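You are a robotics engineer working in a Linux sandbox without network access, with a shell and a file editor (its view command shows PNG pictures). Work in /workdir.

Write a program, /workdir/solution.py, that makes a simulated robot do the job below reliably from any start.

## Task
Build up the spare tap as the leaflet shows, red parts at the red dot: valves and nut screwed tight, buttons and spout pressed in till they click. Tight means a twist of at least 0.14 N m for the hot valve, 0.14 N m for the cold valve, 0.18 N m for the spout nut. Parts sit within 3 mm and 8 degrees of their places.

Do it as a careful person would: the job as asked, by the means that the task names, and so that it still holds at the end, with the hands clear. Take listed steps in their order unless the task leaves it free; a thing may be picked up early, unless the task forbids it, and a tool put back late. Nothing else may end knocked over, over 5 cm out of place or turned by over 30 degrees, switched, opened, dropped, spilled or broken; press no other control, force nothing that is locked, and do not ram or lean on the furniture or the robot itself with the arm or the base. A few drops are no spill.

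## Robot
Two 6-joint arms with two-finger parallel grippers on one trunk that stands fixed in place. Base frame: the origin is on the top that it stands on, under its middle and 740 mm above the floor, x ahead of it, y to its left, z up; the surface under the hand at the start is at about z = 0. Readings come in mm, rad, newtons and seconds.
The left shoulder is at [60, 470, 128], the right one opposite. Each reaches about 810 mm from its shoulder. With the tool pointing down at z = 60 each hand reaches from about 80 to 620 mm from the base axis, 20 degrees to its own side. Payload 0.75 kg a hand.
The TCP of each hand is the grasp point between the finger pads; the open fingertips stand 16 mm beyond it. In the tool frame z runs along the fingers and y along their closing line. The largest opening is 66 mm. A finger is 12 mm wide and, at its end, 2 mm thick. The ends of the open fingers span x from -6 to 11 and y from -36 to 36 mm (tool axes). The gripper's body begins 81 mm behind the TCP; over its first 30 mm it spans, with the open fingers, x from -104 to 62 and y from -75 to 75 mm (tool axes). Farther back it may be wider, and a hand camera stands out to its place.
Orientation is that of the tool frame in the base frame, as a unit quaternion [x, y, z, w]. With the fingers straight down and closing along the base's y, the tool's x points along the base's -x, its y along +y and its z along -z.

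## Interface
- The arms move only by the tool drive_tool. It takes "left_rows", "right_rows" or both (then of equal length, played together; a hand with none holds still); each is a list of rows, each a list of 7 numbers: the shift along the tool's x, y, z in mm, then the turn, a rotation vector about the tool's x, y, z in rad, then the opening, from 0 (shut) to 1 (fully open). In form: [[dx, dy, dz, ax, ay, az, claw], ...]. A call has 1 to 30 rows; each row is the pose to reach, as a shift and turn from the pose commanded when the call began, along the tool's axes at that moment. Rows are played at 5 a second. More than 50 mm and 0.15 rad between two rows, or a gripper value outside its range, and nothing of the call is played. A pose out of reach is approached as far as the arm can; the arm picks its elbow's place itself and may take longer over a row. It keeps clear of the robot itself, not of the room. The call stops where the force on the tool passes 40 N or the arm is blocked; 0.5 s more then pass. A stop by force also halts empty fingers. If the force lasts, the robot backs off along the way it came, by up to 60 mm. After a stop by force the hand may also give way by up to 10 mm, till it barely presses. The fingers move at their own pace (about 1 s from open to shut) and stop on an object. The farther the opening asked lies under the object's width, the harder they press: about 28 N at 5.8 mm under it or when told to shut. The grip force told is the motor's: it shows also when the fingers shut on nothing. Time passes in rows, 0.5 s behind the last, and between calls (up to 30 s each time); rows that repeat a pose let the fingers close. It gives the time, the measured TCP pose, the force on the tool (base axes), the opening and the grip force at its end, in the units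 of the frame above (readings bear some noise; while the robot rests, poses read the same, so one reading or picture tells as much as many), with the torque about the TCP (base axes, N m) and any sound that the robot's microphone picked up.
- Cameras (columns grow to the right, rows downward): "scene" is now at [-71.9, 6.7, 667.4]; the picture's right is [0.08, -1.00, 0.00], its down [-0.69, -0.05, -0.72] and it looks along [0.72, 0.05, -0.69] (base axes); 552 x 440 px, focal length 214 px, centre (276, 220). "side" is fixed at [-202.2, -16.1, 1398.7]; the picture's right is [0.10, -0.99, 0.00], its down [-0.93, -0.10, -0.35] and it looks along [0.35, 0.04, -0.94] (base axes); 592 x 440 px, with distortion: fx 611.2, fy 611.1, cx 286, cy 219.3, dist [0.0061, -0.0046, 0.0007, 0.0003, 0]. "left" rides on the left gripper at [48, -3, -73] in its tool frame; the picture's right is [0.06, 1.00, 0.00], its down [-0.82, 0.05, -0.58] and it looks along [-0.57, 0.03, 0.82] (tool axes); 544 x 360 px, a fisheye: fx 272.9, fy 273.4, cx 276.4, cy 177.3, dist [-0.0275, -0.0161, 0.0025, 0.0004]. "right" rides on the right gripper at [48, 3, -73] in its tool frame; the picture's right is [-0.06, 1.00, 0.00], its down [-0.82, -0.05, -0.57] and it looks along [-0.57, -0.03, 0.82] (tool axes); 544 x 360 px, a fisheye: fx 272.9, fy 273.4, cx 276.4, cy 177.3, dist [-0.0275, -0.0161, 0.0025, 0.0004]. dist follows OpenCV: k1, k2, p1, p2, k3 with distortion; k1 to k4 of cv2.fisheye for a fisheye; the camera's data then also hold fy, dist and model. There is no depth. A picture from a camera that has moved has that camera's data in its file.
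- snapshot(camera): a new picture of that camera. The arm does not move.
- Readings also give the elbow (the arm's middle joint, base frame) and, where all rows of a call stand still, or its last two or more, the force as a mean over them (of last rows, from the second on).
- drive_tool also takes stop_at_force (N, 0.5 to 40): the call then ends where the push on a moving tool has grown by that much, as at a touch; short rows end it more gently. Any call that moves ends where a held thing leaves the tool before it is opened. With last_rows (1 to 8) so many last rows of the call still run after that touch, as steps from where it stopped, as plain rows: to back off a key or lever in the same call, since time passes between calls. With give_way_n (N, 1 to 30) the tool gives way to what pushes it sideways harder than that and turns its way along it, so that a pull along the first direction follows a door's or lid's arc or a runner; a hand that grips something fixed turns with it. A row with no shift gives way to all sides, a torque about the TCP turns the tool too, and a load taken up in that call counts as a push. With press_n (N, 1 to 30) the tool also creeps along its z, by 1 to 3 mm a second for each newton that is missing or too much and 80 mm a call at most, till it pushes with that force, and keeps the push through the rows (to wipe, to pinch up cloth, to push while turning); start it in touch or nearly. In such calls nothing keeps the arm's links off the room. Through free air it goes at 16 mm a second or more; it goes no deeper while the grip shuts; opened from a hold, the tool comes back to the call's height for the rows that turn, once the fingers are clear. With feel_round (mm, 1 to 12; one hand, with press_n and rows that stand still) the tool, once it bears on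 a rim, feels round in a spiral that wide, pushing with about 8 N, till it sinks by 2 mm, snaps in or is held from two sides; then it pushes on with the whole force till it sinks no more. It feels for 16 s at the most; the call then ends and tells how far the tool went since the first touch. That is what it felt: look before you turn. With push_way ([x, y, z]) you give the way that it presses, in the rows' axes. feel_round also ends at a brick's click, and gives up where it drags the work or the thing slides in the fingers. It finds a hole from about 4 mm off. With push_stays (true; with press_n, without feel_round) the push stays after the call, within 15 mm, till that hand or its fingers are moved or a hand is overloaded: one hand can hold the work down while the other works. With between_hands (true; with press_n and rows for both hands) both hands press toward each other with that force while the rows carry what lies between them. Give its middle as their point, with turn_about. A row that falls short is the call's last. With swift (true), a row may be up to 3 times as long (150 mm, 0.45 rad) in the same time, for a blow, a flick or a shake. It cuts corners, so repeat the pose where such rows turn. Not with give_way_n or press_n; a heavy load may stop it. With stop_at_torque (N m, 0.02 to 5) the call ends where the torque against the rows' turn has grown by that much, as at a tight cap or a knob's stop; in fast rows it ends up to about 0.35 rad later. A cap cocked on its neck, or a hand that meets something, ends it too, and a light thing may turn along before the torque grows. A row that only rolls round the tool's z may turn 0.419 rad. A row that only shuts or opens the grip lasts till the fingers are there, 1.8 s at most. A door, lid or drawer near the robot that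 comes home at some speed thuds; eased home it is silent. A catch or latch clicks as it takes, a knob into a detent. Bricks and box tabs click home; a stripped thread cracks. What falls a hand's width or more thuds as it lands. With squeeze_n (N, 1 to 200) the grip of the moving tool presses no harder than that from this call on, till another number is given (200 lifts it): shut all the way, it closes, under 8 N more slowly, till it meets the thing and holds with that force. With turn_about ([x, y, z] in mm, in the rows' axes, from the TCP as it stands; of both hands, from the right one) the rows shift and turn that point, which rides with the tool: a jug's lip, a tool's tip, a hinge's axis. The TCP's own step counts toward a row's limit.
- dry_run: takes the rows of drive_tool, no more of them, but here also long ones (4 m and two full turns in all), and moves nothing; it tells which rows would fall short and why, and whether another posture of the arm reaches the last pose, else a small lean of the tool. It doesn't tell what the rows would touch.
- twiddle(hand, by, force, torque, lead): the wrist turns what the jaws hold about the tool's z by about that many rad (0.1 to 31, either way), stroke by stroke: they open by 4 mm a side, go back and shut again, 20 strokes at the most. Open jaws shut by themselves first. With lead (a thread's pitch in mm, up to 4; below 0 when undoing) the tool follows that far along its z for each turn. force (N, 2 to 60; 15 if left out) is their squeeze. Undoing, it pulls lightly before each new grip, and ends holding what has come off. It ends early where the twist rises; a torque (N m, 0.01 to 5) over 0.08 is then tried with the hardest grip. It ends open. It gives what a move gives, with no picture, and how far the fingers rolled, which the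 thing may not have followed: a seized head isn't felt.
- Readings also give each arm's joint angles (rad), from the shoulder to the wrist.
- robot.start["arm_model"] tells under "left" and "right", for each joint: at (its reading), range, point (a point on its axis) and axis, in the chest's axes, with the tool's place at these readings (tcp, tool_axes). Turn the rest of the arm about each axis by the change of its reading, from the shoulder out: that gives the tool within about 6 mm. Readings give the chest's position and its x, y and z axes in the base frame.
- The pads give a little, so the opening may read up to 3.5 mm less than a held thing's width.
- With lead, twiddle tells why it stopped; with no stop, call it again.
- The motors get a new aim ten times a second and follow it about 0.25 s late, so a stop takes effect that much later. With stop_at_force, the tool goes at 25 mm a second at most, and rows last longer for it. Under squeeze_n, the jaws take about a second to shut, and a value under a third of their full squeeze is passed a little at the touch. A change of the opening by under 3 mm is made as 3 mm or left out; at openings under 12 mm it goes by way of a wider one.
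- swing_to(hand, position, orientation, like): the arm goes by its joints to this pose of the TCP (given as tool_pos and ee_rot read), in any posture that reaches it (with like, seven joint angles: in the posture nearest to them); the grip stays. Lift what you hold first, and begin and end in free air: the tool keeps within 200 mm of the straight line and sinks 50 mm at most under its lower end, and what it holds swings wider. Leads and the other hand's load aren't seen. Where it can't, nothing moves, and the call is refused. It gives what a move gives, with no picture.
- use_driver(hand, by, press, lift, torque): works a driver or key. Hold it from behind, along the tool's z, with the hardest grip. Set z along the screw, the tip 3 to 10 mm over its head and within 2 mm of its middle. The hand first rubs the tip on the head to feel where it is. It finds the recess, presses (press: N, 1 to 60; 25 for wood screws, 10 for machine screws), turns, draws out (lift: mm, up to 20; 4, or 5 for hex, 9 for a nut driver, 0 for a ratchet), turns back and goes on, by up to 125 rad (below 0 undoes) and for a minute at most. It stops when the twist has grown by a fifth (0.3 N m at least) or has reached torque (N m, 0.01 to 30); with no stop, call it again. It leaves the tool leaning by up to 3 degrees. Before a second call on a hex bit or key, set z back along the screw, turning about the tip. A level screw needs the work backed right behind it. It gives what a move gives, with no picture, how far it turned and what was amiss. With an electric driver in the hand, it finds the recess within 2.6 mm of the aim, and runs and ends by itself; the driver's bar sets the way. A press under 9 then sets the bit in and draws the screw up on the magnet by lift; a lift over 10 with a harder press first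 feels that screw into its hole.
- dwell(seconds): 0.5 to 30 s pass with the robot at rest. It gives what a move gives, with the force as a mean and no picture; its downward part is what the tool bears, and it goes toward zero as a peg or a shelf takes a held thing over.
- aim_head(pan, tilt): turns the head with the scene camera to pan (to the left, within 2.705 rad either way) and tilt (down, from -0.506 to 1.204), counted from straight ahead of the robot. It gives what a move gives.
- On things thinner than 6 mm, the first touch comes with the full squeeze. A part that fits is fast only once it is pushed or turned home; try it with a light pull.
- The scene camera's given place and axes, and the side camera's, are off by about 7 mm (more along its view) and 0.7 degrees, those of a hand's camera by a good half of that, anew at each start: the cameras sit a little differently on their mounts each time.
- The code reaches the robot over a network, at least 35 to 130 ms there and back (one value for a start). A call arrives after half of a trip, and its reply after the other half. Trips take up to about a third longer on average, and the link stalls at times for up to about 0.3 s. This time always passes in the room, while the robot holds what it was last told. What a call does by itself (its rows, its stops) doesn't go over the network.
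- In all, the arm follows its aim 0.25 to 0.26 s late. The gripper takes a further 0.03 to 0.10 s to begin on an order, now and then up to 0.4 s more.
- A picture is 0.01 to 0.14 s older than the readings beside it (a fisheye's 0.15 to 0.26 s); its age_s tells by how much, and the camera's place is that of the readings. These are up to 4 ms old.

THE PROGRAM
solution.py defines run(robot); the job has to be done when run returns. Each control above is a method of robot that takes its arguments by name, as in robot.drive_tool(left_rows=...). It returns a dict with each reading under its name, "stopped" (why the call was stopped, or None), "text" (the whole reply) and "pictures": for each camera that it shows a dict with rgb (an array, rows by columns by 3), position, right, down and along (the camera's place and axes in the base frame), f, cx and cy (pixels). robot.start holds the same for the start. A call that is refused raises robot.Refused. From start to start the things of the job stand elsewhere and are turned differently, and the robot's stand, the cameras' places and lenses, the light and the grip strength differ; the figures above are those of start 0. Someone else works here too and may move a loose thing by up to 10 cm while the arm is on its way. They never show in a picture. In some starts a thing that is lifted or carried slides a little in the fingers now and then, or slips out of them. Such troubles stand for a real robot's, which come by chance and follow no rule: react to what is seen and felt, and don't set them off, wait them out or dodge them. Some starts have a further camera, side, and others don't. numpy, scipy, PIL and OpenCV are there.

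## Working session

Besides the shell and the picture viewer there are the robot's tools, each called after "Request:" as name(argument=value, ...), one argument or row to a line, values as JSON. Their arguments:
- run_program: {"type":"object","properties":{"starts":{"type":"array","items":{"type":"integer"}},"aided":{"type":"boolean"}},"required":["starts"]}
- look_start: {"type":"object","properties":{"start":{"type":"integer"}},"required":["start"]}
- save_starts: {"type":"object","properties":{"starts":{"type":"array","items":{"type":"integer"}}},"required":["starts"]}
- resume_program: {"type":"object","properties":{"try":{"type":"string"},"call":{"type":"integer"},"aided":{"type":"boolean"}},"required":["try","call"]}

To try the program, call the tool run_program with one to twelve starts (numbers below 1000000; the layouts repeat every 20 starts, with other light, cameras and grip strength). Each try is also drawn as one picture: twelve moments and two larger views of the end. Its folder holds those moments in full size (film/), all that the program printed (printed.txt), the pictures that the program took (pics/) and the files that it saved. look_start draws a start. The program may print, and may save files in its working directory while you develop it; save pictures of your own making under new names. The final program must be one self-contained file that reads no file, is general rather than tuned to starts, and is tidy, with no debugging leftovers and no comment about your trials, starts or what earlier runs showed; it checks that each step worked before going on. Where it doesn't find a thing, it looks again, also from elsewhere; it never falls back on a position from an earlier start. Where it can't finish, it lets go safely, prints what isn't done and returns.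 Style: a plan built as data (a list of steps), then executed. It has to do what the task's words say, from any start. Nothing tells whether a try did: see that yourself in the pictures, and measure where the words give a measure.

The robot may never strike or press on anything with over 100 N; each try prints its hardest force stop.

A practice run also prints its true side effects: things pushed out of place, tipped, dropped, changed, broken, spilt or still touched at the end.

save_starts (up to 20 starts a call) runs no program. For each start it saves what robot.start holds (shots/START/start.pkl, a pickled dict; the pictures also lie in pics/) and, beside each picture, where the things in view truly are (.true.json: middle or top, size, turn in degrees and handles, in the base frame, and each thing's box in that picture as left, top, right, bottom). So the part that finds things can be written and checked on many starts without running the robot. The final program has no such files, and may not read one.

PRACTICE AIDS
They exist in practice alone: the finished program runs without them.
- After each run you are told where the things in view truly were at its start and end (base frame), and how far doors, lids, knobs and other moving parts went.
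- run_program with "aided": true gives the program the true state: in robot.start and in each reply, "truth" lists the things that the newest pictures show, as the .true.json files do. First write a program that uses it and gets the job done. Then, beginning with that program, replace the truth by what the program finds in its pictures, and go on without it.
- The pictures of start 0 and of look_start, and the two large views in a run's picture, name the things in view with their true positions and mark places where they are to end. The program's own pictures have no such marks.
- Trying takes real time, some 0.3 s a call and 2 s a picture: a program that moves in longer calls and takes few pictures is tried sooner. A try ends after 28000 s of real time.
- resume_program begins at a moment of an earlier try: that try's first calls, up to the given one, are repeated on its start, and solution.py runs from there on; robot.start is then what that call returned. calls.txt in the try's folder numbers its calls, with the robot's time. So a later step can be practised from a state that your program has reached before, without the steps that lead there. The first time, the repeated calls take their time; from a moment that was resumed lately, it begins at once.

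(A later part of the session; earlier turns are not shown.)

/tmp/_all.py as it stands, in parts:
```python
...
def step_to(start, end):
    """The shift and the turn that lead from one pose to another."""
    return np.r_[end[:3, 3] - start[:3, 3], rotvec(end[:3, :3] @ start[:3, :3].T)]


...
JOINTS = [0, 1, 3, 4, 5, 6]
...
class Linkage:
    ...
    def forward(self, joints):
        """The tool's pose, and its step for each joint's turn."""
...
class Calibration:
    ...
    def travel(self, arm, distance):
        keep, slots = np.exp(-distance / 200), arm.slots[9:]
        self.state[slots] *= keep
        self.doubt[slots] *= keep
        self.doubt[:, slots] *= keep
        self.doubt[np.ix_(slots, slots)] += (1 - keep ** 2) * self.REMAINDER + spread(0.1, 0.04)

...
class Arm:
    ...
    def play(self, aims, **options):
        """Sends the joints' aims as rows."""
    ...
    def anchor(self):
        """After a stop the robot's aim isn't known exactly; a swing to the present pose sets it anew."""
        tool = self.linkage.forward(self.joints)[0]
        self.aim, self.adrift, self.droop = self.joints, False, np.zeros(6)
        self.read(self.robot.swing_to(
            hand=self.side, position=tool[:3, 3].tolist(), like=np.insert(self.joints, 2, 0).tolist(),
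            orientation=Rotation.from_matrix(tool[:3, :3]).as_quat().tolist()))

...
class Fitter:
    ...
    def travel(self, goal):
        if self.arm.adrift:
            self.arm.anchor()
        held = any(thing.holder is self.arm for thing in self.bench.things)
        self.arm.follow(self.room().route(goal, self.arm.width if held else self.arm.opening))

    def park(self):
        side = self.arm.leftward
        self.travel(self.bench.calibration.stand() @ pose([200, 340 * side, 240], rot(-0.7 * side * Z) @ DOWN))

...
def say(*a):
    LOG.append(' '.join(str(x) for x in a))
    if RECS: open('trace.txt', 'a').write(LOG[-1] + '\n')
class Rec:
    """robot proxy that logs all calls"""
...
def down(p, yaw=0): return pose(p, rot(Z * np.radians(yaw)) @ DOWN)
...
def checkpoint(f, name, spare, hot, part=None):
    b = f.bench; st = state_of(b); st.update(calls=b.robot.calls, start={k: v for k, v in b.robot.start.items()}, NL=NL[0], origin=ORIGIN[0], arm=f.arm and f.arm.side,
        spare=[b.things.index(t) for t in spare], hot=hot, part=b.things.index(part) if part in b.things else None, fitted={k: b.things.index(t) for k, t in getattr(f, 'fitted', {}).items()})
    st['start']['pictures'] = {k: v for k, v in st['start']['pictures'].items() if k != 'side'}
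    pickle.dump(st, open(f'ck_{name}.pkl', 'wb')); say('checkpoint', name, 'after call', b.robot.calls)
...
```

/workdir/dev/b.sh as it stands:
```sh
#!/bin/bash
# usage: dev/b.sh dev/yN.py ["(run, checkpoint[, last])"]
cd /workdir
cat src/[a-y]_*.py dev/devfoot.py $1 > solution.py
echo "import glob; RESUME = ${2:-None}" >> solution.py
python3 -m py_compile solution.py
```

```bash
cd /workdir && cat src/c_kit.py src/e_bench.py src/f_room.py src/g_finding.py
```

```text
# ---------------------------------------------------------------------------
# The shapes of the kit. A part's origin is the middle of its foot; the
# board's is the middle of its top, and the body's lies under its middle port.
# ---------------------------------------------------------------------------

RIM = "rim"
PORT_Y, DOT_Y = 75.0, 43.0
SPOUT_RADIUS, SPOUT_BEND, SPOUT_STEM = 8.0, 55.0, 125.0


def disc(middle, facing, radius):
    return Turned([(0, -0.5), (radius, -0.5), (radius, 0, RIM), (0, 0)], along(middle, facing))


def board_shape():
    solids = [box(-140, 140, -339.5, 339.5, -24, -1.1, uprights=False), box(-26.3, -9.5, -106.9, 106.9, 0, 15.6)]
    for side in (1, -1):
        solids += [box(-9.5, 46, 94.6 * side, 106.9 * side, 0, 15.6), box(24.5, 43.7, 22.3 * side, 49.8 * side, 0, 26.1)]
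    return solids


def body_shape():
    solids = [Turned([(0, 0), (15, 0), (14.7, 63), (14.7, 64, RIM), (10, 64), (9, 61, RIM), (9, 40), (0, 40)]),
              rod([0, -PORT_Y, 20], [0, PORT_Y, 20], 13.9)]
    for side in (1, -1):
        port = side * PORT_Y * Y
        solids += [
            Turned([(0, 0), (19.1, 0), (19.1, 58.1, RIM), (15, 57.8, RIM), (15, 56), (11, 56), (10.3, 54.9, RIM),
                    (10.3, 30), (0, 30)], pose(port)),
            Turned([(0, 15), (11, 15), (11, 32), (17, 32), (17, 46), (13, 46), (23.5, 62), (23.5, 66), (10, 66),
                    (10, 72), (0, 72)], along(port + 20 * Z, X), outline=False),
            disc(port + [-18.4, 0, 39.8], -X, 5.8), disc([0, DOT_Y * side, 33.9], Z, 4.1)]
    return solids


def valve_shape():
    corners = np.arange(6) * np.pi / 3
    return [Turned([(0, 0), (10, 0), (10, 10.2), (14.1, 10.2), (14.1, 11.7, RIM), (10.4, 11.7), (10.3, 27),
                    (10.4, 37.6, RIM), (8.5, 39.5), (3.7, 39.5), (3.7, 63), (3, 63), (3, 69), (0, 69)]),
            prism(list(zip(13.85 * np.cos(corners), 13.85 * np.sin(corners))), 11.7, 27)]


def head_shape():
    solids = [Turned([(4, 0), (11, 0), (11, 16.4), (11.6, 17.4, RIM), (4.35, 18.3, RIM)], outline=False)]
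    for way in (X, Y, -X, -Y):
        solids += [rod(10 * way + 13.1 * Z, 20.8 * way + 13.1 * Z, 3.2), Ball(24.3 * way + 13.1 * Z, 4.45)]
    return solids


def spout_shape():
    """The neck bends toward -x."""
    bend = [[SPOUT_BEND * (np.cos(a) - 1), 0, SPOUT_STEM + SPOUT_BEND * np.sin(a)] for a in np.linspace(0, np.pi, 13)]
    outlet = Turned([(0, 0), (9.8, 0, RIM), (9.8, 15), (0, 15)], pose([-2 * SPOUT_BEND, 0, SPOUT_STEM - 6]))
    stem = Turned([(0, 0), (SPOUT_RADIUS, 0, RIM), (SPOUT_RADIUS, 126, RIM), (SPOUT_RADIUS, 126.1), (0, 126.1)])
    return [stem, outlet] + [rod(a, b, SPOUT_RADIUS) for a, b in zip(bend, bend[1:])]


SHAPES = {
    "board": board_shape(),
    "body": body_shape(),
    "jumper": [Turned([(0, 0), (9.05, 0), (9.05, 1, RIM), (9.3, 5.7, RIM), (3.9, 5.7), (3.9, 33.8, RIM), (3, 35.2, RIM),
                       (0, 35.2)])],
    "washer": [Turned([(10.7, 0), (14.5, 0, RIM), (14.7, 2.3, RIM), (10.7, 2.3, RIM)])],
    "valve": valve_shape(),
    "seal": [Turned([(8.5, 0.5), (11, 0), (12.5, 1.8, RIM), (11, 3.6), (9, 3.6), (8.3, 2, RIM)], outline=False)],
    "nut": [Turned([(15, 0), (17.6, 0), (17.9, 15.6, RIM), (16.3, 18.2, RIM), (10.6, 18.4, RIM), (8.7, 16, RIM)])],
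    "shroud": [Turned([(17, 0), (19.05, 0), (19.05, 30.9, RIM), (15.9, 34.5, RIM), (4.6, 34.3, RIM)])],
    "head": head_shape(),
    "button": [Turned([(0, 0), (8.7, 0), (8.7, 0.4, RIM), (8.95, 9.9, RIM), (7.5, 11.5), (0, 11.5)])],
    "spout": spout_shape(),
}

# The stands that some parts come on: the height of the part's foot, and the stand's radius and height.
Stand = namedtuple("Stand", "rest radius height")
STANDS = {"washer": Stand(10, 9, 13), "seal": Stand(10, 7, 14), "valve": Stand(1, 24, 11), "spout": Stand(1, 23, 32)}
SHAPES.update({f"{kind} stand": [rod(0 * Z, stand.height * Z, stand.radius, outline=False)] for kind, stand in STANDS.items()})

# Where red or blue shows: the radius and the height of a ring.
PAINT = {"valve": (7, 39.5), "button": (4, 11.5), "dot": (2, 33.9)}

# A finger's outline as the hand's camera sees it; y counts from the finger's tip.
FINGER_LINES = np.array([
    [(7.8, 0.08, 15.7), (-1.7, 0.08, 15.5)], [(-3.15, 0.45, 11.15), (-22.05, 5.63, -41.7)],
    [(9.0, 1.55, 13.6), (15.85, 16.2, -20.65)], [(11.75, 5.8, -45.6), (18.25, 6.65, -52.55)],
    [(15.75, 7.6, -56.3), (5.1, 7.2, -56.5)], [(7.05, 4.2, -26.9), (8.85, 6.45, -40.15)]])
FINGER_BLOCKS = [
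    [(9.4, -0.6, 16.7), (-3.1, -0.6, 16.7), (9.4, 1.5, 16.7), (-3.1, 1.5, 16.7), (21, 4, -39), (21, 26, -39),
     (-32, 7, -67), (-32, 36, -67), (19, 7, -67)],
    [(x, y, z) for x, z in ((18, -36), (26, -41), (29, -49), (26, -57), (19, -62), (19, -90), (7, -90), (7, -36))
     for y in (4, 36)]]


def finger_shape(opening):
    return [Block((np.array(corners) + Y * opening / 2) * [1, side, 1]) for corners in FINGER_BLOCKS for side in (1, -1)]


def finger_edges(opening):
    lines = [(line + Y * opening / 2) * [1, side, 1] for line in FINGER_LINES for side in (1, -1)]
    return np.vstack([line_samples(a, b, np.zeros(3), np.array([48, 0, -73]), 0.015) for a, b in lines]).reshape(-1, 3, 3)


# ---------------------------------------------------------------------------
# The bench: where the things are, kept up to date from the hands' pictures
# ---------------------------------------------------------------------------

# How far a thing may move between two pictures.
STANDING = spread([0.25, 0.25, 0.05], [0.05, 0.05, 0.1])
FIXTURES = {"board": 0 * STANDING, "body": spread([0.15, 0.15, 0], [0, 0, 0.03])}
IN_HAND = spread([0.03, 0.1, 0.4], [0.4, 0.4, 0.3])
PADS = np.array([2.4, 0, 12])
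FAIR_MATCH = 0.12
FAINT_MATCH = 0.07


class Thing:
    """A thing's place and doubt are in the board's frame or, while an arm holds it, in that tool's frame."""

    def __init__(self, kind, place=None, doubt=None, colour=None):
        self.kind, self.colour, self.solids = kind, colour, SHAPES[kind]
        self.skin = np.concatenate([apply(solid.frame, solid.skin()) for solid in self.solids])
        self.place, self.doubt = place, doubt
        self.holder = self.stand = None
        self.match = 0.0

    def where(self):
        return self.place if self.holder is None else self.holder.tool() @ self.place

    def hand_to(self, holder):
        place, self.holder = self.where(), holder
        self.place = place if holder is None else inverse(holder.tool()) @ place
        self.doubt = self.loosened(spread([0.35, 0.3, 0.6], [1, 2, 1]), 0)

    def loosened(self, play, kept=1):
        """Its doubt with some play added: about its foot where it stands, and about the pads where it is held."""
        return kept * self.doubt + (about_point(play, PADS - self.place[:3, 3]) if self.holder else play)


class Sighting:
    """A fit of a hand's camera, and of all things in its view, to one picture."""

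    def __init__(self, things, arm, picture, camera_doubt):
        self.arm, self.picture, self.finger_solids = arm, picture, finger_shape(arm.width)
        self.expected = picture.eye = arm.tool() @ arm.mount
        self.places = {thing: thing.place for thing in things}
        self.doubts = {thing: thing.loosened(IN_HAND if thing.holder else FIXTURES.get(thing.kind, STANDING))
                       for thing in things}
        self.matches, self.samples, self.match, self.camera_doubt = {}, {}, 0.0, camera_doubt
        firm = [thing for thing in things if not thing.holder and np.trace(thing.doubt[:3, :3]) < 5]
        self.search_camera(firm)
        self.search_things([thing for thing in things if thing not in firm])
        self.refine(things, camera_doubt)

    def frame(self, thing):
        if thing.holder is self.arm:
            return self.picture.eye @ inverse(self.arm.mount)
        return thing.holder.tool() if thing.holder else np.eye(4)

    def where(self, thing):
        return self.frame(thing) @ self.places[thing]

    def fingers(self):
        return self.finger_solids, self.picture.eye @ inverse(self.arm.mount)

    def scenery(self, but=None):
        return [self.fingers()] + [(thing.solids, self.where(thing)) for thing in self.places if thing is not but]

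    def outlines(self, things):
        found = {thing: visible_edges(self.picture, thing.solids, self.where(thing), self.scenery(thing)) for thing in things}
        return {thing: rows for thing, rows in found.items() if len(rows) >= 8}

    def search_camera(self, things):
        rows = np.concatenate([np.zeros((0, 3, 3)), *self.outlines(things).values()])
        if len(rows) >= 30:
            eye = self.expected[:3, 3]
            self.picture.eye = inverse(nudge(search(self.picture, rows, eye, self.camera_doubt), eye)) @ self.expected

    def search_things(self, things):
        for thing, rows in self.outlines(things).items():
            axes = turning(self.frame(thing))
            step = search(self.picture, rows, self.where(thing)[:3, 3], axes @ self.doubts[thing] @ axes.T)
            self.places[thing] = stepped(self.places[thing], axes.T @ step)

    def refine(self, things, camera_doubt):
        picture = self.picture
        for widths in ((3, 2, 1.3), (1.3, 0.9)):
            outlines = self.outlines(things)
            if not outlines:
                return
            edges = Edges(picture, np.concatenate(list(outlines.values())), 7)
            owner = np.repeat(np.arange(len(outlines)), [len(rows) for rows in outlines.values()])
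            standing = np.array([thing.holder is not self.arm for thing in outlines])[owner]
            rates = np.zeros((len(owner), 1 + len(outlines), 6))
            rates[:, 0] = -edges.rates(picture.eye[:3, 3]) * standing[:, None]
            for i, thing in enumerate(outlines):
                rates[owner == i, 1 + i] = edges.rates(self.where(thing)[:3, 3], owner == i) @ turning(self.frame(thing))
            rates = rates.reshape(len(owner), -1)
            prior = block_diag(*[np.linalg.inv(doubt) for doubt in [camera_doubt] + [self.doubts[t] for t in outlines]])
            back = [step_to(picture.eye, self.expected)] + [step_to(self.places[t], t.place) for t in outlines]
            step, known = settle(edges, rates, prior, np.concatenate(back), widths)
            picture.eye = stepped(picture.eye, step[:6])
            for thing, own in zip(outlines, step[6:].reshape(-1, 6)):
                self.places[thing] = stepped(self.places[thing], own)
        matches, remaining = edges.match(rates @ step), np.linalg.inv(known)
        self.camera_doubt = remaining[:6, :6]
        self.match = matches[standing].sum() / (standing.sum() + 10)
        for i, thing in enumerate(outlines):
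            self.doubts[thing] = remaining[6 * i + 6:6 * i + 12, 6 * i + 6:6 * i + 12]
            self.matches[thing], self.samples[thing] = matches[owner == i].mean(), (owner == i).sum()


def find_board(robot):
    """The board's rough pose in the base frame, from the head's camera."""
    shot = robot.start["pictures"]["scene"]
    for pan, tilt in ((0, 0.95), (0.3, 0.85), (-0.3, 0.85), (0, 0.7), (0, 0.8)):
        finds = [locate(Picture(shot), SHAPES["board"][:1], pose([320, y, 24]), spread([60, 70, 5], [0.5, 0.5, 8]))
                 for y in (0, -60, 60)]
        place, match, _ = max(finds, key=lambda find: find[1])
        if match > 0.24:
            return place
        robot.aim_head(pan=pan, tilt=tilt)
        shot = robot.snapshot(camera="scene")["pictures"]["scene"]
    raise Setback("the board isn't in sight")


class Bench:
    def __init__(self, robot):
        self.robot = robot
        self.calibration = Calibration(inverse(find_board(robot)), spread([8, 8, 6], [0.6, 0.6, 1]))
        self.arms = {side: Arm(robot, side, self.calibration) for side in ("left", "right")}
        self.board = Thing("board", np.eye(4), spread(0.01, 0.001))
        self.body = Thing("body", pose([10, 0, 0]), spread([0.5, 0.5, 0.01], [0.005, 0.005, 0.3]))
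        self.things = [self.board, self.body]

    def snapshot(self, arm):
        picture = Picture(self.robot.snapshot(camera=arm.side)["pictures"][arm.side])
        picture.eye = arm.tool() @ arm.mount
        return picture

    def look(self, arm, picture=None):
        """Takes a picture and learns from it where the hand is, and the things that match it."""
        picture = picture or self.snapshot(arm)
        rates = self.calibration.camera_rates(arm)
        for slide in (0, 4, 12):
            doubt = self.calibration.doubt + block_diag(spread([slide, slide, 0], [0, 0, slide / 5]), np.zeros((30, 30)))
            sighting = Sighting(self.things, arm, picture, rates @ doubt @ rates.T)
            if sighting.match > FAIR_MATCH + 0.03 * (slide > 0):
                self.calibration.doubt = doubt
                self.calibration.learn(rates, step_to(sighting.expected, picture.eye), sighting.camera_doubt)
                break
        else:
            sighting = Sighting(self.things, arm, picture, rates @ self.calibration.doubt @ rates.T)
        for thing in self.things:
            thing.match = sighting.matches.get(thing, 0.0) * (thing.holder is arm or sighting.match > FAIR_MATCH)
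            if thing.match > FAINT_MATCH:
                thing.place, thing.doubt = sighting.places[thing], sighting.doubts[thing]
        return sighting


# ---------------------------------------------------------------------------
# Room to move in
# ---------------------------------------------------------------------------

TIP = 15.8  # the fingertips' place along the tool's z
PALM = [box(-24, 24, -77, 77, -101, -77), box(-122, 15, -27, 27, -140, -88),
        box(15, 63, -12, 12, -93, -68), box(-42, 42, -42, 42, -225, -133)]
FINGER = Block([(x, y, TIP) for x in (-3, 9.5) for y in (0, 2.5)]
               + [(x, y, z) for x in (-30, 30) for y in (4, 33) for z in (-42, -77)])
ROOMY = 15.0  # mm of gap that leave nothing to wish for
CROSSING = 85.0  # mm over the board at which fingertips and loads cross it


class Room:
    """What a hand and its load have to keep clear of: the things, the board, and the leaflet's place behind it."""

    def __init__(self, things, arm, but=None):
        clouds = [apply(thing.place, thing.skin) for thing in things if not thing.holder and thing is not but]
        self.points, self.firsts = np.concatenate(clouds), np.cumsum([0] + [len(cloud) for cloud in clouds[:-1]])
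        self.tree = cKDTree(self.points)
        self.arm = arm
        self.ends = np.concatenate([[TIP * Z]] + [apply(thing.place, thing.skin) for thing in things if thing.holder is arm])

    def gaps(self, tool, opening):
        points = apply(inverse(tool), self.points)
        beside = np.c_[points[:, 0], abs(points[:, 1]) - opening / 2, points[:, 2]]
        gaps = np.array([block.gaps(points) for block in PALM] + [FINGER.gaps(beside)])
        x, _, z = apply(tool, np.concatenate([block.corners for block in PALM])).T
        load = self.tree.query(apply(tool, self.ends), distance_upper_bound=ROOMY)[0].min()
        return np.r_[z.min(), (160 + 0.3 * z - x).min(), np.minimum.reduceat(gaps, self.firsts, axis=1).ravel(), load]

    def crowding(self, tool, opening):
        """A cost for little room. The fingers and the load are watched, and need less of it."""
        gaps = self.gaps(tool, opening)
        gaps[-1 - len(self.firsts):] += ROOMY - 4
        return (np.maximum(ROOMY - gaps, 0) ** 2).sum()

    def awkwardness(self, tools, opening):
        """A cost for working at these poses: little room, a leaning hand, a stretched arm or a twisted wrist."""
        postures = [self.arm.posture(tool) for tool in tools]
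        if any(joints is None for joints in postures):
            return np.inf
        return (max(self.crowding(tool, opening) for tool in tools) + 100 * angle_between(tools[0][:3, 2], -Z)
                + max(4 * joints[5] ** 2 + 40 * max(1.4 - joints[2], 0) ** 2 for joints in postures))

    def lowest(self, tool):
        return apply(tool, self.ends)[:, 2].min()

    def above(self, tool, height):
        """The pose straight above where the lowest point has this height, or as near to that as the arm reaches."""
        rise = max(height - self.lowest(tool), 0)
        while rise > 0 and self.arm.posture(raised(tool, rise)) is None:
            rise -= 8
        return raised(tool, max(rise, 0))

    def route(self, goal, opening):
        """Joint angles that lead up, across and down to the goal, as low as there is room."""
        arm, start, routes = self.arm, self.arm.tool(), []
        least = min(self.gaps(start, opening).min(), self.gaps(goal, opening).min(), ROOMY) - 2
        for height in np.arange(CROSSING, 300, 25):
            rising, top = arm.path([self.above(start, height)], pace=25), arm.posture(self.above(goal, height))
            sinking = None if top is None else arm.path([goal], pace=25, joints=top)
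            if rising and sinking:
                path = rising + arm.sweep(rising[-1], top, 35, 0.13) + sinking
                routes.append((min(self.gaps(arm.calibration.tool(arm, joints), opening).min() for joints in path), path))
                if routes[-1][0] > least:
                    break
        gap, path = max(routes, key=lambda route: route[0], default=(-np.inf, None))
        if gap < min(least, 4):
            raise Setback(f"the {arm.side} hand finds no free way")
        return path


# ---------------------------------------------------------------------------
# Finding parts anywhere on the board
# ---------------------------------------------------------------------------

YAWS = np.radians(np.arange(0, 360, 15))
TILE = 56.0
TILES = TILE * np.array([(x, y, 0) for x in np.arange(-2, 3) for y in np.arange(-5.5, 6)])
OVERVIEW = 229.0  # mm from the board to a hand that looks over it
ROUNDS = [[(65, -165), (-62, -165), (65, 165), (-62, 165)], [(0, 260), (-20, 60), (-20, -60), (0, -260)]]
FINDING_ORDER = ["shroud", "head", "nut", "valve", "seal", "washer", "jumper", "button", "spout"]  # look-alikes last
Find = namedtuple("Find", "evidence match place")


def rough_doubt(kind):
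    """The spout may lean in its stand."""
    return spread([2, 2, 0.2], [2.5, 2.5, 4], about=150 * Z) if kind == "spout" else spread([2, 2, 0.2], [0.1, 0.1, 4])


def guesses(views, part, rests):
    """For each tile of the board, the place where the pictures' edges look most like the part; the best first."""
    spout = part.kind == "spout"
    solids, pitch, blur, spacing = (part.solids[1:], 4, 3, 0.025) if spout else (part.solids, 2, 1.5, 0.012)
    span = np.arange(-TILE / 2, TILE / 2, pitch)
    steps = np.array([(x, y, 0, 0, 0, 0) for x in span for y in span])
    found = []
    for place in (pose(tile) @ rest for tile in TILES for rest in rests):
        scores = np.zeros(len(steps))
        for view in views:
            rows = visible_edges(view.picture, solids, place, (), spacing)
            if len(rows) >= 8:
                scores += np.maximum(sweep(view.picture, rows, place[:3, 3], steps, blur), 0) ** 2 * len(rows)
        found.append((scores.max(), stepped(place, steps[scores.argmax()])))
    return [place for _, place in sorted(found, key=lambda guess: -guess[0])]


def weigh(views, part, place, things):
    """Fits the part near a place in each view, and tells how well they show it."""
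    doubt, scenery = rough_doubt(part.kind), [(thing.solids, thing.place) for thing in things]
    places, matches, samples = zip(*[locate(view.picture, part.solids, place, doubt, [view.fingers(), *scenery]) for view in views])
    weights = np.maximum(matches, 0) ** 2 * samples + 1e-9
    step = weights @ np.array([step_to(place, fitted) for fitted in places]) / weights.sum()
    return Find(weights.sum(), np.dot(matches, samples) / (sum(samples) + 8), stepped(place, step))


def redness(views, kind, place, things):
    """How much redder than blue the paint at a place is."""
    radius, height = PAINT[kind]
    ring = apply(place, np.c_[radius * np.cos(YAWS), radius * np.sin(YAWS), np.full(len(YAWS), height)])
    scenery = [(thing.solids, thing.place) for thing in things]
    tones = [view.picture.sample(view.picture.pixels(ring)[None])[0][in_sight(view.picture, ring + Z, [view.fingers(), *scenery])]
             for view in views]
    return np.median(np.concatenate([np.zeros((1, 3)), *tones]) @ [0, 0.5, 1 / 0.7])


def rests(part):
    """The poses in which a part may be resting, at the board's origin."""
    heights = [STANDS[part.kind].rest] if part.kind in STANDS else [0]
    if heights[0] > 2:
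        heights = [0] if part.stand else heights + [0]
    yaws = {"head": YAWS[:6], "spout": YAWS}.get(part.kind, [0])
    return [pose(height * Z, rot(yaw * Z)) for height in heights for yaw in yaws]


def pick_out(views, parts, things):
    """Finds as many as it can of some parts of one kind, and adds them to the things."""
    def taken(place):
        skins = np.concatenate([apply(thing.place, thing.skin) for thing in things if thing is not parts[0].stand])
        skins = skins[(skins[:, 2] > 1) & (skins[:, 2] < 70)]
        return np.linalg.norm(skins[:, :2] - place[:2, 3], axis=1).min() < 8

    kind, finds = parts[0].kind, []
    for place in guesses(views, parts[0], rests(parts[0])):
        if len(finds) < 10 and not taken(place) and all(abs(step_to(place, find.place)).max() > 4 for find in finds):
            finds.append(weigh(views, parts[0], place, things))
    for find in sorted(finds, key=lambda find: -find.evidence):
        colour = ("red" if redness(views, kind, find.place, things) > 0.4 else "blue") if kind in PAINT else None
        part = next((part for part in parts if part not in things and part.colour == colour), None)
        if part and find.match > FAIR_MATCH - 0.01 and not taken(find.place):
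            part.place = weigh(views, part, find.place, things).place
            part.doubt = rough_doubt(kind) / 3
            things.append(part)
            if kind in STANDS and not part.stand and part.place[2, 3] > STANDS[kind].rest - 2:
                part.stand = Thing(f"{kind} stand", pose(part.place[:3, 3] * [1, 1, 0]), spread(1, 1))
                things.append(part.stand)
```

```bash
cd /workdir && cat dev/devfoot.py dev/y1.py dev/jl.py dev/jl2.py dev/jl3.py dev/jl4.py dev/lib.py dev/t.sh dev/vl.py
```

```text
# ======================= development only =======================
import pickle, os, time, copy, sys, traceback
np.set_printoptions(precision=1, suppress=True, linewidth=200)
VERB = [1]; NL = [0]; RECS = []; LOG = []
def say(*a):
    LOG.append(' '.join(str(x) for x in a))
    if RECS: open('trace.txt', 'a').write(LOG[-1] + '\n')
class Rec:
    """robot proxy that logs all calls"""
    def __init__(s, robot, start=None):
        s._r = robot; s.start = start or robot.start; s.Refused = robot.Refused; s.calls = 0; s.log = []; s.truth = robot.start.get('truth'); s.t = 0; s.shot = robot.start['pictures'].get('left'); s.known = {}; RECS.append(s)
    def __getattr__(s, name):
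        f = getattr(s._r, name)
        def call(**kw):
            t0 = time.time(); r = f(**kw); s.calls += 1; r['wall'] = time.time() - t0
            s.log.append((name, kw, {k: v for k, v in r.items() if k not in ('pictures', 'text')}))
            if 'truth' in r: s.truth = r['truth']
            if 't' in r: s.t = r['t']
            if name == 'snapshot': s.shot = r['pictures'][kw['camera']]
            extra = [l for l in r.get('text', '').split('\n') if name != 'snapshot' and l and not l.startswith(('t:', 'left', 'right', 'chest', 'head pan', 'stops so far'))]
            if extra or r.get('stopped'): say(f'   [{s.calls} {name}] ' + ' | '.join(extra))
            return r
        return call
ARMF = ('joints', 'width', 'mount', 'aim', 'opening', 'droop', 'adrift', 'sounds', 'force', 'torque')
def state_of(b):
    return dict(things=[(t.kind, t.colour, t.place.copy(), t.doubt.copy(), t.holder and t.holder.side, t.match) for t in b.things], stands={i: b.things.index(t.stand) for i, t in enumerate(b.things) if t.stand},
                arms={k: {f: copy.deepcopy(getattr(a, f)) for f in ARMF} for k, a in b.arms.items()},
                cal=(b.calibration.base.copy(), b.calibration.state.copy(), b.calibration.doubt.copy()))
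def set_state(b, st):
    b.things = []
    for kind, colour, place, doubt, holder, seen in st['things']:
        t = Thing(kind, place.copy(), doubt.copy(), colour); t.holder = holder and b.arms[holder]; t.match = seen; b.things.append(t)
    b.board, b.body = b.things[:2]
    for i, k in st.get('stands', {}).items(): b.things[i].stand = b.things[k]
    for k, a in b.arms.items():
        for f in ARMF: setattr(a, f, copy.deepcopy(st['arms'][k][f]))
    b.calibration.base, b.calibration.state, b.calibration.doubt = (x.copy() for x in st['cal'])
_look = Bench.look
FOCUS = [None]
NAMES = {'jumper': 'jumper', 'washer': 'washer', 'valve': 't valve|d valve', 'seal': 'seal', 'nut': 'nut', 'shroud': 'shroud', 'head': 'head', 'button': 'button', 'spout': 'neck'}
HALF = {'jumper': 17.6, 'washer': 1.1, 'valve': 34.6, 'seal': 1.8, 'nut': 9.2, 'shroud': 17.2, 'head': 9.1, 'button': 5.7}
def true_of(b, part, truth=None, origin=None):
    """nearest true thing of that kind: centre in the board's frame, yaw, tilt"""
    truth = truth or b.robot.truth
    if not truth: return None
    origin = ORIGIN[0] if origin is None else origin
    c = [(np.array(t['centre']) - origin, t['yaw'], t['tilt']) for t in truth if any(n in t['name'] for n in NAMES[part.kind].split('|'))]
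    return min(c, key=lambda x: np.linalg.norm(x[0] - part.where()[:3, 3]), default=None)
ORIGIN = [np.zeros(3)]
def look(self, arm, picture=None, **kw):
    if picture is not None and self.robot.calls == 0: self.robot.shot = self.robot.start['pictures'][arm.side]
    picture = picture or self.snapshot(arm)
    before = state_of(self); e0 = arm.tool(); t0 = time.process_time()
    s = _look(self, arm, picture, **kw)
    d = step_to(e0, arm.tool()); p = FOCUS[0]
    shot = dict(self.robot.shot); ok, shot['rgb'] = cv2.imencode('.png', picture.rgb)
    pickle.dump(dict(shot=shot, side=arm.side, before=before, after=state_of(self), eye=picture.eye, match=s.match, truth=self.robot.truth, call=self.robot.calls, origin=ORIGIN[0],
                     focus=self.things.index(p) if p in self.things else None, matches={self.things.index(t): (m, s.samples[t]) for t, m in s.matches.items()}), open(f'L{NL[0]:03d}.pkl', 'wb'))
    line = f'  L{NL[0]} {arm.side[0]} c{self.robot.calls} m{s.match:.2f} corr{d[:3]} F{arm.force} cpu{time.process_time()-t0:.1f}'
    if p is not None:
        W = p.where(); t = true_of(self, p)
        line += f' | {p.kind} m{s.matches.get(p, 0):.2f}/{s.samples.get(p, 0)} at{W[:3,3]} tilt{np.degrees(W[:2,2])} yaw{np.degrees(heading(W[:3,0])):.0f}'
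        if p.holder: line += f' hand{p.place[:3,3]}'
        if t: line += f' true{t[0] - Z * HALF.get(p.kind, 0)} {t[1]} {t[2]}'
    say(line); NL[0] += 1
    return s
Bench.look = look
def traced(cls, name, show=lambda *a, **k: ''):
    f = getattr(cls, name)
    def g(self, *a, **k):
        r = f(self, *a, **k); say(f'    {name}', show(self, r, *a, **k)); return r
    setattr(cls, name, g)
def yaw_of(T): return np.degrees(heading(-T[:3, 0]))
traced(Arm, 'jaws', lambda s, r, *a, **k: f'{a[0]} -> {s.width} grip {s.robot.log[-1][2][s.side + "_gripper_force"]}')
traced(Arm, 'trim', lambda s, r, g, p, *a, **k: f'{r} c{s.robot.calls} miss{s.miss(g, p)[:3]}')
traced(Arm, 'peck', lambda s, r, st, p, **k: f'c{s.robot.calls} step{st[:3]} -> {apply(s.tool(), p)} F{s.force}')
traced(Arm, 'roll', lambda s, r, a, *x, **k: f'{a:.3f} q{s.joints[5]:.3f} twist {s.twist():.2f} w{s.width} F{s.force}')
traced(Arm, 'bear', lambda s, r, f, p: f'{f[2]:.0f} F{s.force} T{10*s.torque} at{apply(s.tool(), p)} w{s.width}')
traced(Fitter, 'travel', lambda s, r, g: f'{s.arm.side[0]} c{s.arm.robot.calls} to{g[:3,3]} yaw{yaw_of(g):.0f} miss{s.arm.miss(g, Z)[:3]} elbow{s.arm.joints[2]:.2f}')
def down(p, yaw=0): return pose(p, rot(Z * np.radians(yaw)) @ DOWN)
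def lean(p, yaw, tilt): return pose(p, rot(Z * np.radians(yaw)) @ rot(-Y * np.radians(tilt)) @ DOWN)
def checkpoint(f, name, spare, hot, part=None):
    b = f.bench; st = state_of(b); st.update(calls=b.robot.calls, start={k: v for k, v in b.robot.start.items()}, NL=NL[0], origin=ORIGIN[0], arm=f.arm and f.arm.side,
        spare=[b.things.index(t) for t in spare], hot=hot, part=b.things.index(part) if part in b.things else None, fitted={k: b.things.index(t) for k, t in getattr(f, 'fitted', {}).items()})
    st['start']['pictures'] = {k: v for k, v in st['start']['pictures'].items() if k != 'side'}
    pickle.dump(st, open(f'ck_{name}.pkl', 'wb')); say('checkpoint', name, 'after call', b.robot.calls)
def restore(robot, path):
    st = pickle.load(open(path, 'rb'))
    f = Fitter(Rec(robot, st['start'])); b = f.bench; set_state(b, st); b.robot.calls = st['calls']; NL[0] = st['NL']; ORIGIN[0] = st['origin']
    f.arm = st['arm'] and b.arms[st['arm']]; f.fitted = {k: b.things[i] for k, i in st.get('fitted', {}).items()}
    return f, [b.things[i] for i in st['spare']], st['hot'], st['part'] and b.things[st['part']]
_print = print
def print(*a): say('PRINT', *a); _print(f'c{RECS[-1].calls}' if RECS else '', *a)
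real_run = run
def run(robot):
    t0 = time.time()
    try: experiment(robot)
    except Exception: print(traceback.format_exc()[-500:].replace('^', '').replace('~', ''))
    finally:
        print('wall', round(time.time() - t0), 'cpu', round(time.process_time()))
        if RECS: pickle.dump(RECS[-1].log, open('log.pkl', 'wb'))
def steps(f, spare, hot, first=0, last=99, part=None):
    b = f.bench; _back = Fitter.back_off; count = [0]
    def back_off(self, p):
        count[0] += 1; checkpoint(f, f'{n}_{count[0]}', spare, hot, p); _back(self, p)
    Fitter.back_off = back_off
    for n, step in list(enumerate(PLAN))[first:last]:
        port = step.port * hot
        if part is None:
            checkpoint(f, n, spare, hot)
            part = min((p for p in spare if (p.kind, p.colour) == (step.kind, step.colour)), key=lambda p: abs(p.place[1, 3] - port)); spare.remove(part)
        say('STEP', n, step.text); FOCUS[0] = part
        carry_out(f, step, part, port); part = None
    checkpoint(f, last, spare, hot); f.park(); print('done', NL[0], 'looks')
def experiment(robot):
    if RESUME:
        f, spare, hot, part = restore(robot, glob.glob(f'/workdir/runs/{RESUME[0]}*')[0] + f'/ck_{RESUME[1]}.pkl'); FOCUS[0] = part
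        if part: f.back_off(part); part.holder or f.find_again(part)
        return steps(f, spare, hot, int(str(RESUME[1]).split('_')[0]), *(RESUME[2:] or [99]), part=part)
    for t in robot.start.get('truth', []):
        if t['name'] == 'mixer body': ORIGIN[0] = np.array([t['centre'][0] - 37, t['centre'][1], 24.])
    f = Fitter(Rec(robot)); spare = [Thing(step.kind, colour=step.colour) for step in PLAN]
    hot = f.survey(spare); say('SURVEY', hot, [(t.kind, t.place[:3, 3]) for t in spare])
    steps(f, spare, hot, 0, LAST)
LAST = 99
from lib import *
def joint_log(d):
    """per call: side, call no, list of aims (per row), joints after, reply"""
    log=pickle.load(open(d+'/log.pkl','rb')); start=pickle.load(open(sorted(glob.glob(d+'/ck_*.pkl'))[0],'rb'))['start']; out=[]
    L={s:Linkage(start['arm_model'][s],np.array(start['chest position'])) for s in ('left','right')}
    def q(r,s):
        rough=np.array(r[s+'_joint angles'])[JOINTS]; j=L[s].solve(toolpose(r,s),rough)
        return rough if j is None else j
    aim={s:q(start,s) for s in L}; cur=dict(aim); exact={s:False for s in L}
    for n,(name,kw,r) in enumerate(log,1):
        for s in L:
            if name=='drive_tool' and s+'_rows' in kw:
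                T=L[s].forward(aim[s])[0]; aims=[aim[s]]
                for row in kw[s+'_rows']: aims.append(L[s].solve(T@pose(row[:3],rot(row[3:6])),aims[-1]))
                j=q(r,s); out.append(dict(side=s,n=n,aims=np.array(aims),before=cur[s],joints=j,r=r,L=L[s],kw=kw,exact=exact[s])); exact[s]&=not r['stopped']; aim[s]=j if r['stopped'] else aims[-1]; cur[s]=j
            elif name=='swing_to' and kw['hand']==s:
                aim[s]=L[s].solve(pose(kw['position'],Rotation.from_quat(kw['orientation']).as_matrix()),aim[s]); cur[s]=q(r,s); exact[s]=True
            elif name=='drive_tool' and r['stopped']: aim[s]=q(r,s); exact[s]=True
    return out
if __name__=='__main__':
    J=joint_log(f'/workdir/runs/{sys.argv[1]}')
    for rng in sys.argv[2:]:
        a,b=map(int,rng.split('-'))
        for e in J:
            if a<=e['n']<=b: print(e['n'],e['side'][0],len(e['aims'])-1,'daim',1000*(e['aims'][-1]-e['aims'][0])[:5],'dq',1000*(e['joints']-e['before'])[:5],'lag',1000*(e['aims'][-1]-e['joints'])[:5])
        print()
from jl import *
W,H=270,170
def panel(xs,ys,cs,title,ylim):
    im=np.full((H,W,3),255,np.uint8); x0,x1=min(xs),max(xs)
    for g in np.arange(-40,41,10):
        v=int(H/2-g/ylim*H/2); cv2.line(im,(0,v),(W,v),(150,150,150) if g==0 else (225,225,225))
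    for x,y,c in zip(xs,ys,cs): cv2.circle(im,(int(5+(x-x0)/(x1-x0+1e-9)*(W-10)),int(H/2-y/ylim*H/2)),2,c,-1)
    cv2.putText(im,f'{title} {x0:.2f}..{x1:.2f}',(2,12),0,0.4,(0,0,0)); cv2.rectangle(im,(0,0),(W-1,H-1),(0,0,0)); return im
ims=[]
for run in sys.argv[1:]:
    J=joint_log('/workdir/runs/'+run)
    for s in ('left','right'):
        for j in range(5):
            xs,ys,cs=[],[],[]
            for e in J:
                if not e['exact'] or e['side']!=s or e['r']['stopped'] or e['r'][s+'_ft_force'][2]>3.5: continue
                d=np.diff(e['aims'][:,j]); d=d[abs(d)>2e-4]
                if not len(d): continue
                k=len(d)
                while k>0 and d[k-1]*d[-1]>0: k-=1
                last=d[k:].sum()
                if abs(last)<0.03*(1 if j in (1,2) else 0.4) and not (len(e['aims'])<6 and (e['joints']-e['before'])[j]*np.sign(last)>0.004): continue
                xs.append(e['L'].forward(e['joints'])[1][2,j]/1000 if j else e['joints'][0]); ys.append(1000*(e['aims'][-1]-e['joints'])[j]); cs.append((220,0,0) if last>0 else (0,0,220))
            ims.append(panel(xs or [0],ys,cs,f'{run[9:]}{s[0]} j{j}',40 if j in (1,2) else 20))
sheet(ims,5)
from jl import *
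import plot
def tau(e):
    s=e['side']; r=e['r']; T,R=e['L'].forward(e['joints'])
    return -np.r_[np.array(r[s+'_ft_force'])/1000,r[s+'_ft_torque']]@R
if __name__=='__main__':
  ims=[]
  for run,s in (('050_start1','right'),('050_start11','right')):
    J=[e for e in joint_log('/workdir/runs/'+run) if e['side']==s and e['n']<620][:170]
    lag=np.array([1000*(e['aims'][-1]-e['joints']) for e in J]); t=np.array([tau(e) for e in J]); lag[[bool(e['r']['stopped']) for e in J]]=0; lag=np.clip(lag,-50,50)
    for j in (0,1,2,4):
        x=np.arange(len(J)); ims.append(plot.panel([(x,lag[:,j]),(x,1000*t[:,j]/STIFFNESS[j]),(x,lag[:,j]-1000*t[:,j]/STIFFNESS[j])],f'{run} j{j} lag(red) tau/K(green) diff(blue)',1400,175))
  sheet(ims,1)
from jl import *
for run in ('050_start3','050_start1','050_start11'):
    J=joint_log('/workdir/runs/'+run); pickle.dump(J,open(f'/tmp/J_{run}.pkl','wb'))
    for s in ('left','right'):
        E=[e for e in J if e['side']==s]; rough=np.array([np.array(e['r'][s+'_joint angles'])[JOINTS] for e in E])
        d=np.array([step_to(e['L'].forward(q)[0],toolpose(e['r'],s)) for e,q in zip(E,rough)])*[1,1,1,1e3,1e3,1e3]
        dq=1000*(rough-np.array([e['joints'] for e in E]))
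        print(run,s,'pose',d.mean(0).round(2).tolist(),d.std(0).round(2).tolist(),'joints',dq.mean(0),dq.std(0))
import glob,pickle,sys,os,time
_src=''.join(open(f).read() for f in sorted(glob.glob('/workdir/src/[a-y]_*.py')))+open('/workdir/dev/devfoot.py').read()
open('/tmp/_all.py','w').write(_src)
exec(compile(_src,'/tmp/_all.py','exec'))
Bench.look=_look
class Fake:
    Refused=Exception
    def __init__(s,n=0): s.start=pickle.load(open(f'/workdir/shots/{n}/start.pkl','rb'))
_B=[]
def loadlook(f,when='after'):
    r=pickle.load(open(f,'rb')); shot=dict(r['shot']); shot['rgb']=cv2.imdecode(shot['rgb'],1); c=Picture(shot)
    if not _B: _B.append(Bench(Fake()))
    b=copy.copy(_B[0]); b.calibration=copy.copy(b.calibration); b.arms={k:copy.copy(a) for k,a in b.arms.items()}
    for a in b.arms.values(): a.calibration=b.calibration
    set_state(b,r[when]); a=b.arms[r['side']]; c.eye=r['eye'] if when=='after' else a.tool()@a.mount; c.name=f.split('/')[-1][:-4]+' '+r['side']; c.rec=r
    return b,a,c
def loadsnap(f):
    r=pickle.load(open(f,'rb')); h=list(r['pictures'])[0]; c=Picture(r['pictures'][h]); c.truth=r.get('truth'); c.state=r.get('state'); c.hand=h; c.name=f.split('/')[-1][:-4]
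    c.told=c.eye.copy()
    return c
def toolpose(st,h): return pose(st[h+'_tool_pos'],Rotation.from_quat(st[h+'_ee_rot']).as_matrix())
def draw(c,rowsets,S=2,crop=None,flip=True,label=None,gamma=0.8):
    rgb=(255*(c.rgb/255.)**gamma).astype(np.uint8)
    im=cv2.resize(rgb,None,fx=S,fy=S,interpolation=cv2.INTER_CUBIC)
    cols=[(0,255,0),(255,0,255),(0,255,255),(255,255,0)]
    for k,rows in enumerate(rowsets):
        P=rows[:,0] if rows.ndim==3 else rows
        for u in (c.pixels(P)+0.5)*S-0.5:
            if abs(u).max()<5000: cv2.circle(im,tuple(np.round(u*8).astype(int)),7 if S>2 else 4,cols[k%4],-1,cv2.LINE_AA,3)
    if crop: im=im[int(crop[1]*S):int(crop[3]*S),int(crop[0]*S):int(crop[2]*S)]
    im=np.ascontiguousarray(im[::-1,::-1] if flip else im)
    cv2.putText(im,label or getattr(c,'name',''),(3,14),0,0.45,(255,255,0),1,cv2.LINE_AA)
    return im
def overlay(b,a,c,**kw):
    s=Sighting.__new__(Sighting); s.arm,s.picture,s.places,s.finger_solids=a,c,{t:t.place for t in b.things},finger_shape(a.width); o=s.outlines(b.things); e=[np.zeros((0,3,3))]
    return draw(c,[np.concatenate(e+[r for t,r in o.items() if not t.holder]),np.concatenate(e+[r for t,r in o.items() if t.holder])],**kw)
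def sheet(ims,cols,out='/workdir/v/a.png'):
    h=max(i.shape[0] for i in ims); w=max(i.shape[1] for i in ims)
    W=np.zeros((h*((len(ims)+cols-1)//cols),w*cols,3),np.uint8)
    for k,i in enumerate(ims): W[k//cols*h:k//cols*h+i.shape[0],k%cols*w:k%cols*w+i.shape[1]]=i
    cv2.imwrite(out,W[...,::-1])

def viewof(f):
    b,a,c=loadlook(f); s=Sighting.__new__(Sighting); s.arm,s.picture,s.finger_solids=a,c,finger_shape(a.width); return b,s
#!/bin/bash
# t.sh RUN START [from-pattern [to-pattern]]: the trace, compactly
d=/workdir/runs/$(printf %03d $1)_start$2
sed -n "/${3:-.}/,/${4:-NOTHING}/p" $d/trace.txt | sed 's/  */ /g; s/\[ /[/g; s/ \]/]/g; s/\. / /g; s/\.\]/]/g; s/ cpu[0-9.]*//; s/ corr\[[^]]*\]//; /^ L[0-9]/s/ F\[[^]]*\]//; s/\.0 \([0-9]*\)$/ \1/' | cut -c1-${W:-200}
"""view looks: vl.py run idx... [-c cols] [-s scale] [--crop x0 y0 x1 y1] [-n no overlay]"""
import argparse
from lib import *
p=argparse.ArgumentParser(); p.add_argument('run'); p.add_argument('idx',nargs='*'); p.add_argument('-c',type=int,default=3); p.add_argument('-s',type=float,default=1.0)
p.add_argument('--crop',nargs=4,type=int); p.add_argument('-n',action='store_true'); p.add_argument('-b',action='store_true'); p.add_argument('-z',action='store_true'); A=p.parse_args()
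d=glob.glob(f'/workdir/runs/{int(A.run.split("_")[0]):03d}_start'+(A.run.split('_')[1] if '_' in A.run else '*'))[0]; idx=[]
for s in A.idx: idx+=list(range(int(s.split('-')[0]),int(s.split('-')[-1])+1))
if A.z: A.crop=A.crop or (180,20,370,210); A.s=A.s if A.s!=1 else 2
ims=[]
for i in idx:
    b,a,c=loadlook(f'{d}/L{i:03d}.pkl','before' if A.b else 'after')
    ims.append(draw(c,[],S=A.s,crop=A.crop) if A.n else overlay(b,a,c,S=A.s,crop=A.crop))
sheet(ims,A.c)
```

```bash
cd /workdir && cat > dev/x20.py <<'EOF'
def experiment(robot):
    f = Fitter(Rec(robot)); b = f.bench; rng = np.random.default_rng(0); out = []
    checkpoint(f, 0, [], 1)
    H = np.array([0.003, 0.012, 0.010, 0.004, 0.005, 0.004])
    a = b.arms['right']; o = b.arms['left']
    o.anchor(); a.anchor(); f.arm = o; f.park(); f.arm = a
    for P in ([10, -75, 150], [-90, -100, 90]):
        f.travel(down(P, 30)); base = a.aim.copy()
        variants = {
            'fast14': [(-1) ** k * 3.0 * (1 - k / 14) for k in range(15)],
            'fast28': [(-1) ** k * 2.6 * (1 - k / 40) for k in range(28)] + [0],
            'slow28': [(-1) ** (k // 2) * (1.8 - 1.3 * (k // 2) / 13) for k in range(28)] + [0],
            'side': [-3, -3, -1.5, 0, 1, 1],
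            'sideslow': [-3, -3, -1.5, -0.6, 0, 0.4, 0.7, 0.9, 1, 1],
        }
        for name, v in variants.items():
            lags = []
            for k in range(7):
                t = base + rng.normal(size=6) * 0.005
                a.play([t + s * H for s in v])
                r = b.robot.log[-1][2]; q = np.array(r['right_joint angles'])[JOINTS]
                lags.append(np.r_[1000 * (t - q), step_to(a.linkage.forward(t)[0], a.linkage.forward(a.joints)[0])[:3], a.force])
            lags = np.array(lags); out.append((P, name, lags))
            say(name, 'mean', lags.mean(0), 'sd', lags.std(0, ddof=1))
    pickle.dump(out, open('out.pkl', 'wb'))
EOF
dev/b.sh dev/x20.py
```

```text
(no output)
```

Request:
run_program(
  starts=[0,1],
  aided=true,
)

```text
start 0: the program ran to its end; ended at 316 s after 82 calls; force stops 0; side effects: none; picture: runs/051_start0/film.png
truly, at the start (base frame, mm): valve jumper middle [223.0, 140.0, 42.0], turned -90.0 degrees; fibre washer middle [223.0, 80.0, 35.0], turned -90.0 degrees; valve shroud middle [368.0, 145.0, 41.0], turned -90.0 degrees; cross head middle [338.0, 240.0, 33.0], turned -110.0 degrees; valve jumper middle [223.0, -180.0, 42.0], turned -90.0 degrees; fibre washer middle [223.0, -120.0, 35.0], turned -90.0 degrees; valve shroud middle [368.0, -185.0, 41.0], turned -90.0 degrees; cross head middle [338.0, -280.0, 33.0], turned -70.0 degrees; spout seal middle [223.0, 15.0, 36.0], turned -90.0 degrees; hot valve middle [298.0, 155.0, 60.0], turned -90.0 degrees; index button middle [253.0, 225.0, 30.0], turned -90.0 degrees; cold valve middle [298.0, -195.0, 60.0], turned -90.0 degrees; index button middle [253.0, -265.0, 30.0], turned -90.0 degrees; spout nut middle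 [223.0, -55.0, 33.0], turned -90.0 degrees; swan neck spout middle [425.0, -205.0, 117.0], turned 180.0 degrees; mixer body middle [350.0, -20.0, 56.0], turned -90.0 degrees
truly, at the end (base frame, mm): valve jumper middle [223.0, 140.0, 42.0], turned -90.0 degrees; fibre washer middle [223.0, 80.0, 35.0], turned -90.0 degrees; valve shroud middle [368.0, 145.0, 41.0], turned -90.0 degrees; cross head middle [338.0, 240.0, 33.0], turned -110.0 degrees; valve jumper middle [223.0, -180.0, 42.0], turned -90.0 degrees; fibre washer middle [223.0, -120.0, 35.0], turned -90.0 degrees; valve shroud middle [368.0, -185.0, 41.0], turned -90.0 degrees; cross head middle [338.0, -280.0, 33.0], turned -70.0 degrees; spout seal middle [223.0, 15.0, 36.0], turned -90.0 degrees; hot valve middle [298.0, 155.0, 60.0], turned -90.0 degrees; index button middle [253.0, 225.0, 30.0], turned -90.0 degrees; cold valve middle [298.0, -195.0, 60.0], turned -90.0 degrees; index button middle [253.0, -265.0, 30.0], turned -90.0 degrees; spout nut middle [223.0, -55.0, 33.0], turned -90.0 degrees; swan neck spout middle [425.0, -205.0, 117.0], turned 180.0 degrees; mixer board middle [313.0, -20.0, 30.0], turned -90.0 degrees
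c82 wall 185 cpu 3

start 1: the program ran to its end; ended at 315 s after 82 calls; force stops 0; side effects: none; picture: runs/051_start1/film.png
truly, at the start (base frame, mm): valve jumper middle [223.0, 140.0, 42.0], turned -90.0 degrees; fibre washer middle [223.0, 80.0, 35.0], turned -90.0 degrees; valve shroud middle [368.0, 145.0, 41.0], turned -90.0 degrees; cross head middle [338.0, 240.0, 33.0], turned -110.0 degrees; valve jumper middle [223.0, -180.0, 42.0], turned -90.0 degrees; fibre washer middle [223.0, -120.0, 35.0], turned -90.0 degrees; valve shroud middle [368.0, -185.0, 41.0], turned -90.0 degrees; cross head middle [338.0, -280.0, 33.0], turned -70.0 degrees; spout seal middle [223.0, 15.0, 36.0], turned -90.0 degrees; hot valve middle [298.0, 155.0, 60.0], turned -90.0 degrees; index button middle [253.0, 225.0, 30.0], turned -90.0 degrees; cold valve middle [298.0, -195.0, 60.0], turned -90.0 degrees; index button middle [253.0, -265.0, 30.0], turned -90.0 degrees; spout nut middle [223.0, -55.0, 33.0], turned -90.0 degrees; swan neck spout middle [425.0, -205.0, 117.0], turned 180.0 degrees; mixer body middle [350.0, -20.0, 56.0], turned -90.0 degrees
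truly, at the end (base frame, mm): valve jumper middle [223.0, 140.0, 42.0], turned -90.0 degrees; fibre washer middle [223.0, 80.0, 35.0], turned -90.0 degrees; valve shroud middle [368.0, 145.0, 41.0], turned -90.0 degrees; cross head middle [338.0, 240.0, 33.0], turned -110.0 degrees; valve jumper middle [223.0, -180.0, 42.0], turned -90.0 degrees; fibre washer middle [223.0, -120.0, 35.0], turned -90.0 degrees; valve shroud middle [368.0, -185.0, 41.0], turned -90.0 degrees; cross head middle [338.0, -280.0, 33.0], turned -70.0 degrees; spout seal middle [223.0, 15.0, 36.0], turned -90.0 degrees; hot valve middle [298.0, 155.0, 60.0], turned -90.0 degrees; index button middle [253.0, 225.0, 30.0], turned -90.0 degrees; cold valve middle [298.0, -195.0, 60.0], turned -90.0 degrees; index button middle [253.0, -265.0, 30.0], turned -90.0 degrees; spout nut middle [223.0, -55.0, 33.0], turned -90.0 degrees; swan neck spout middle [425.0, -205.0, 117.0], turned 180.0 degrees; mixer board middle [313.0, -20.0, 30.0], turned -90.0 degrees
c82 wall 190 cpu 4
```

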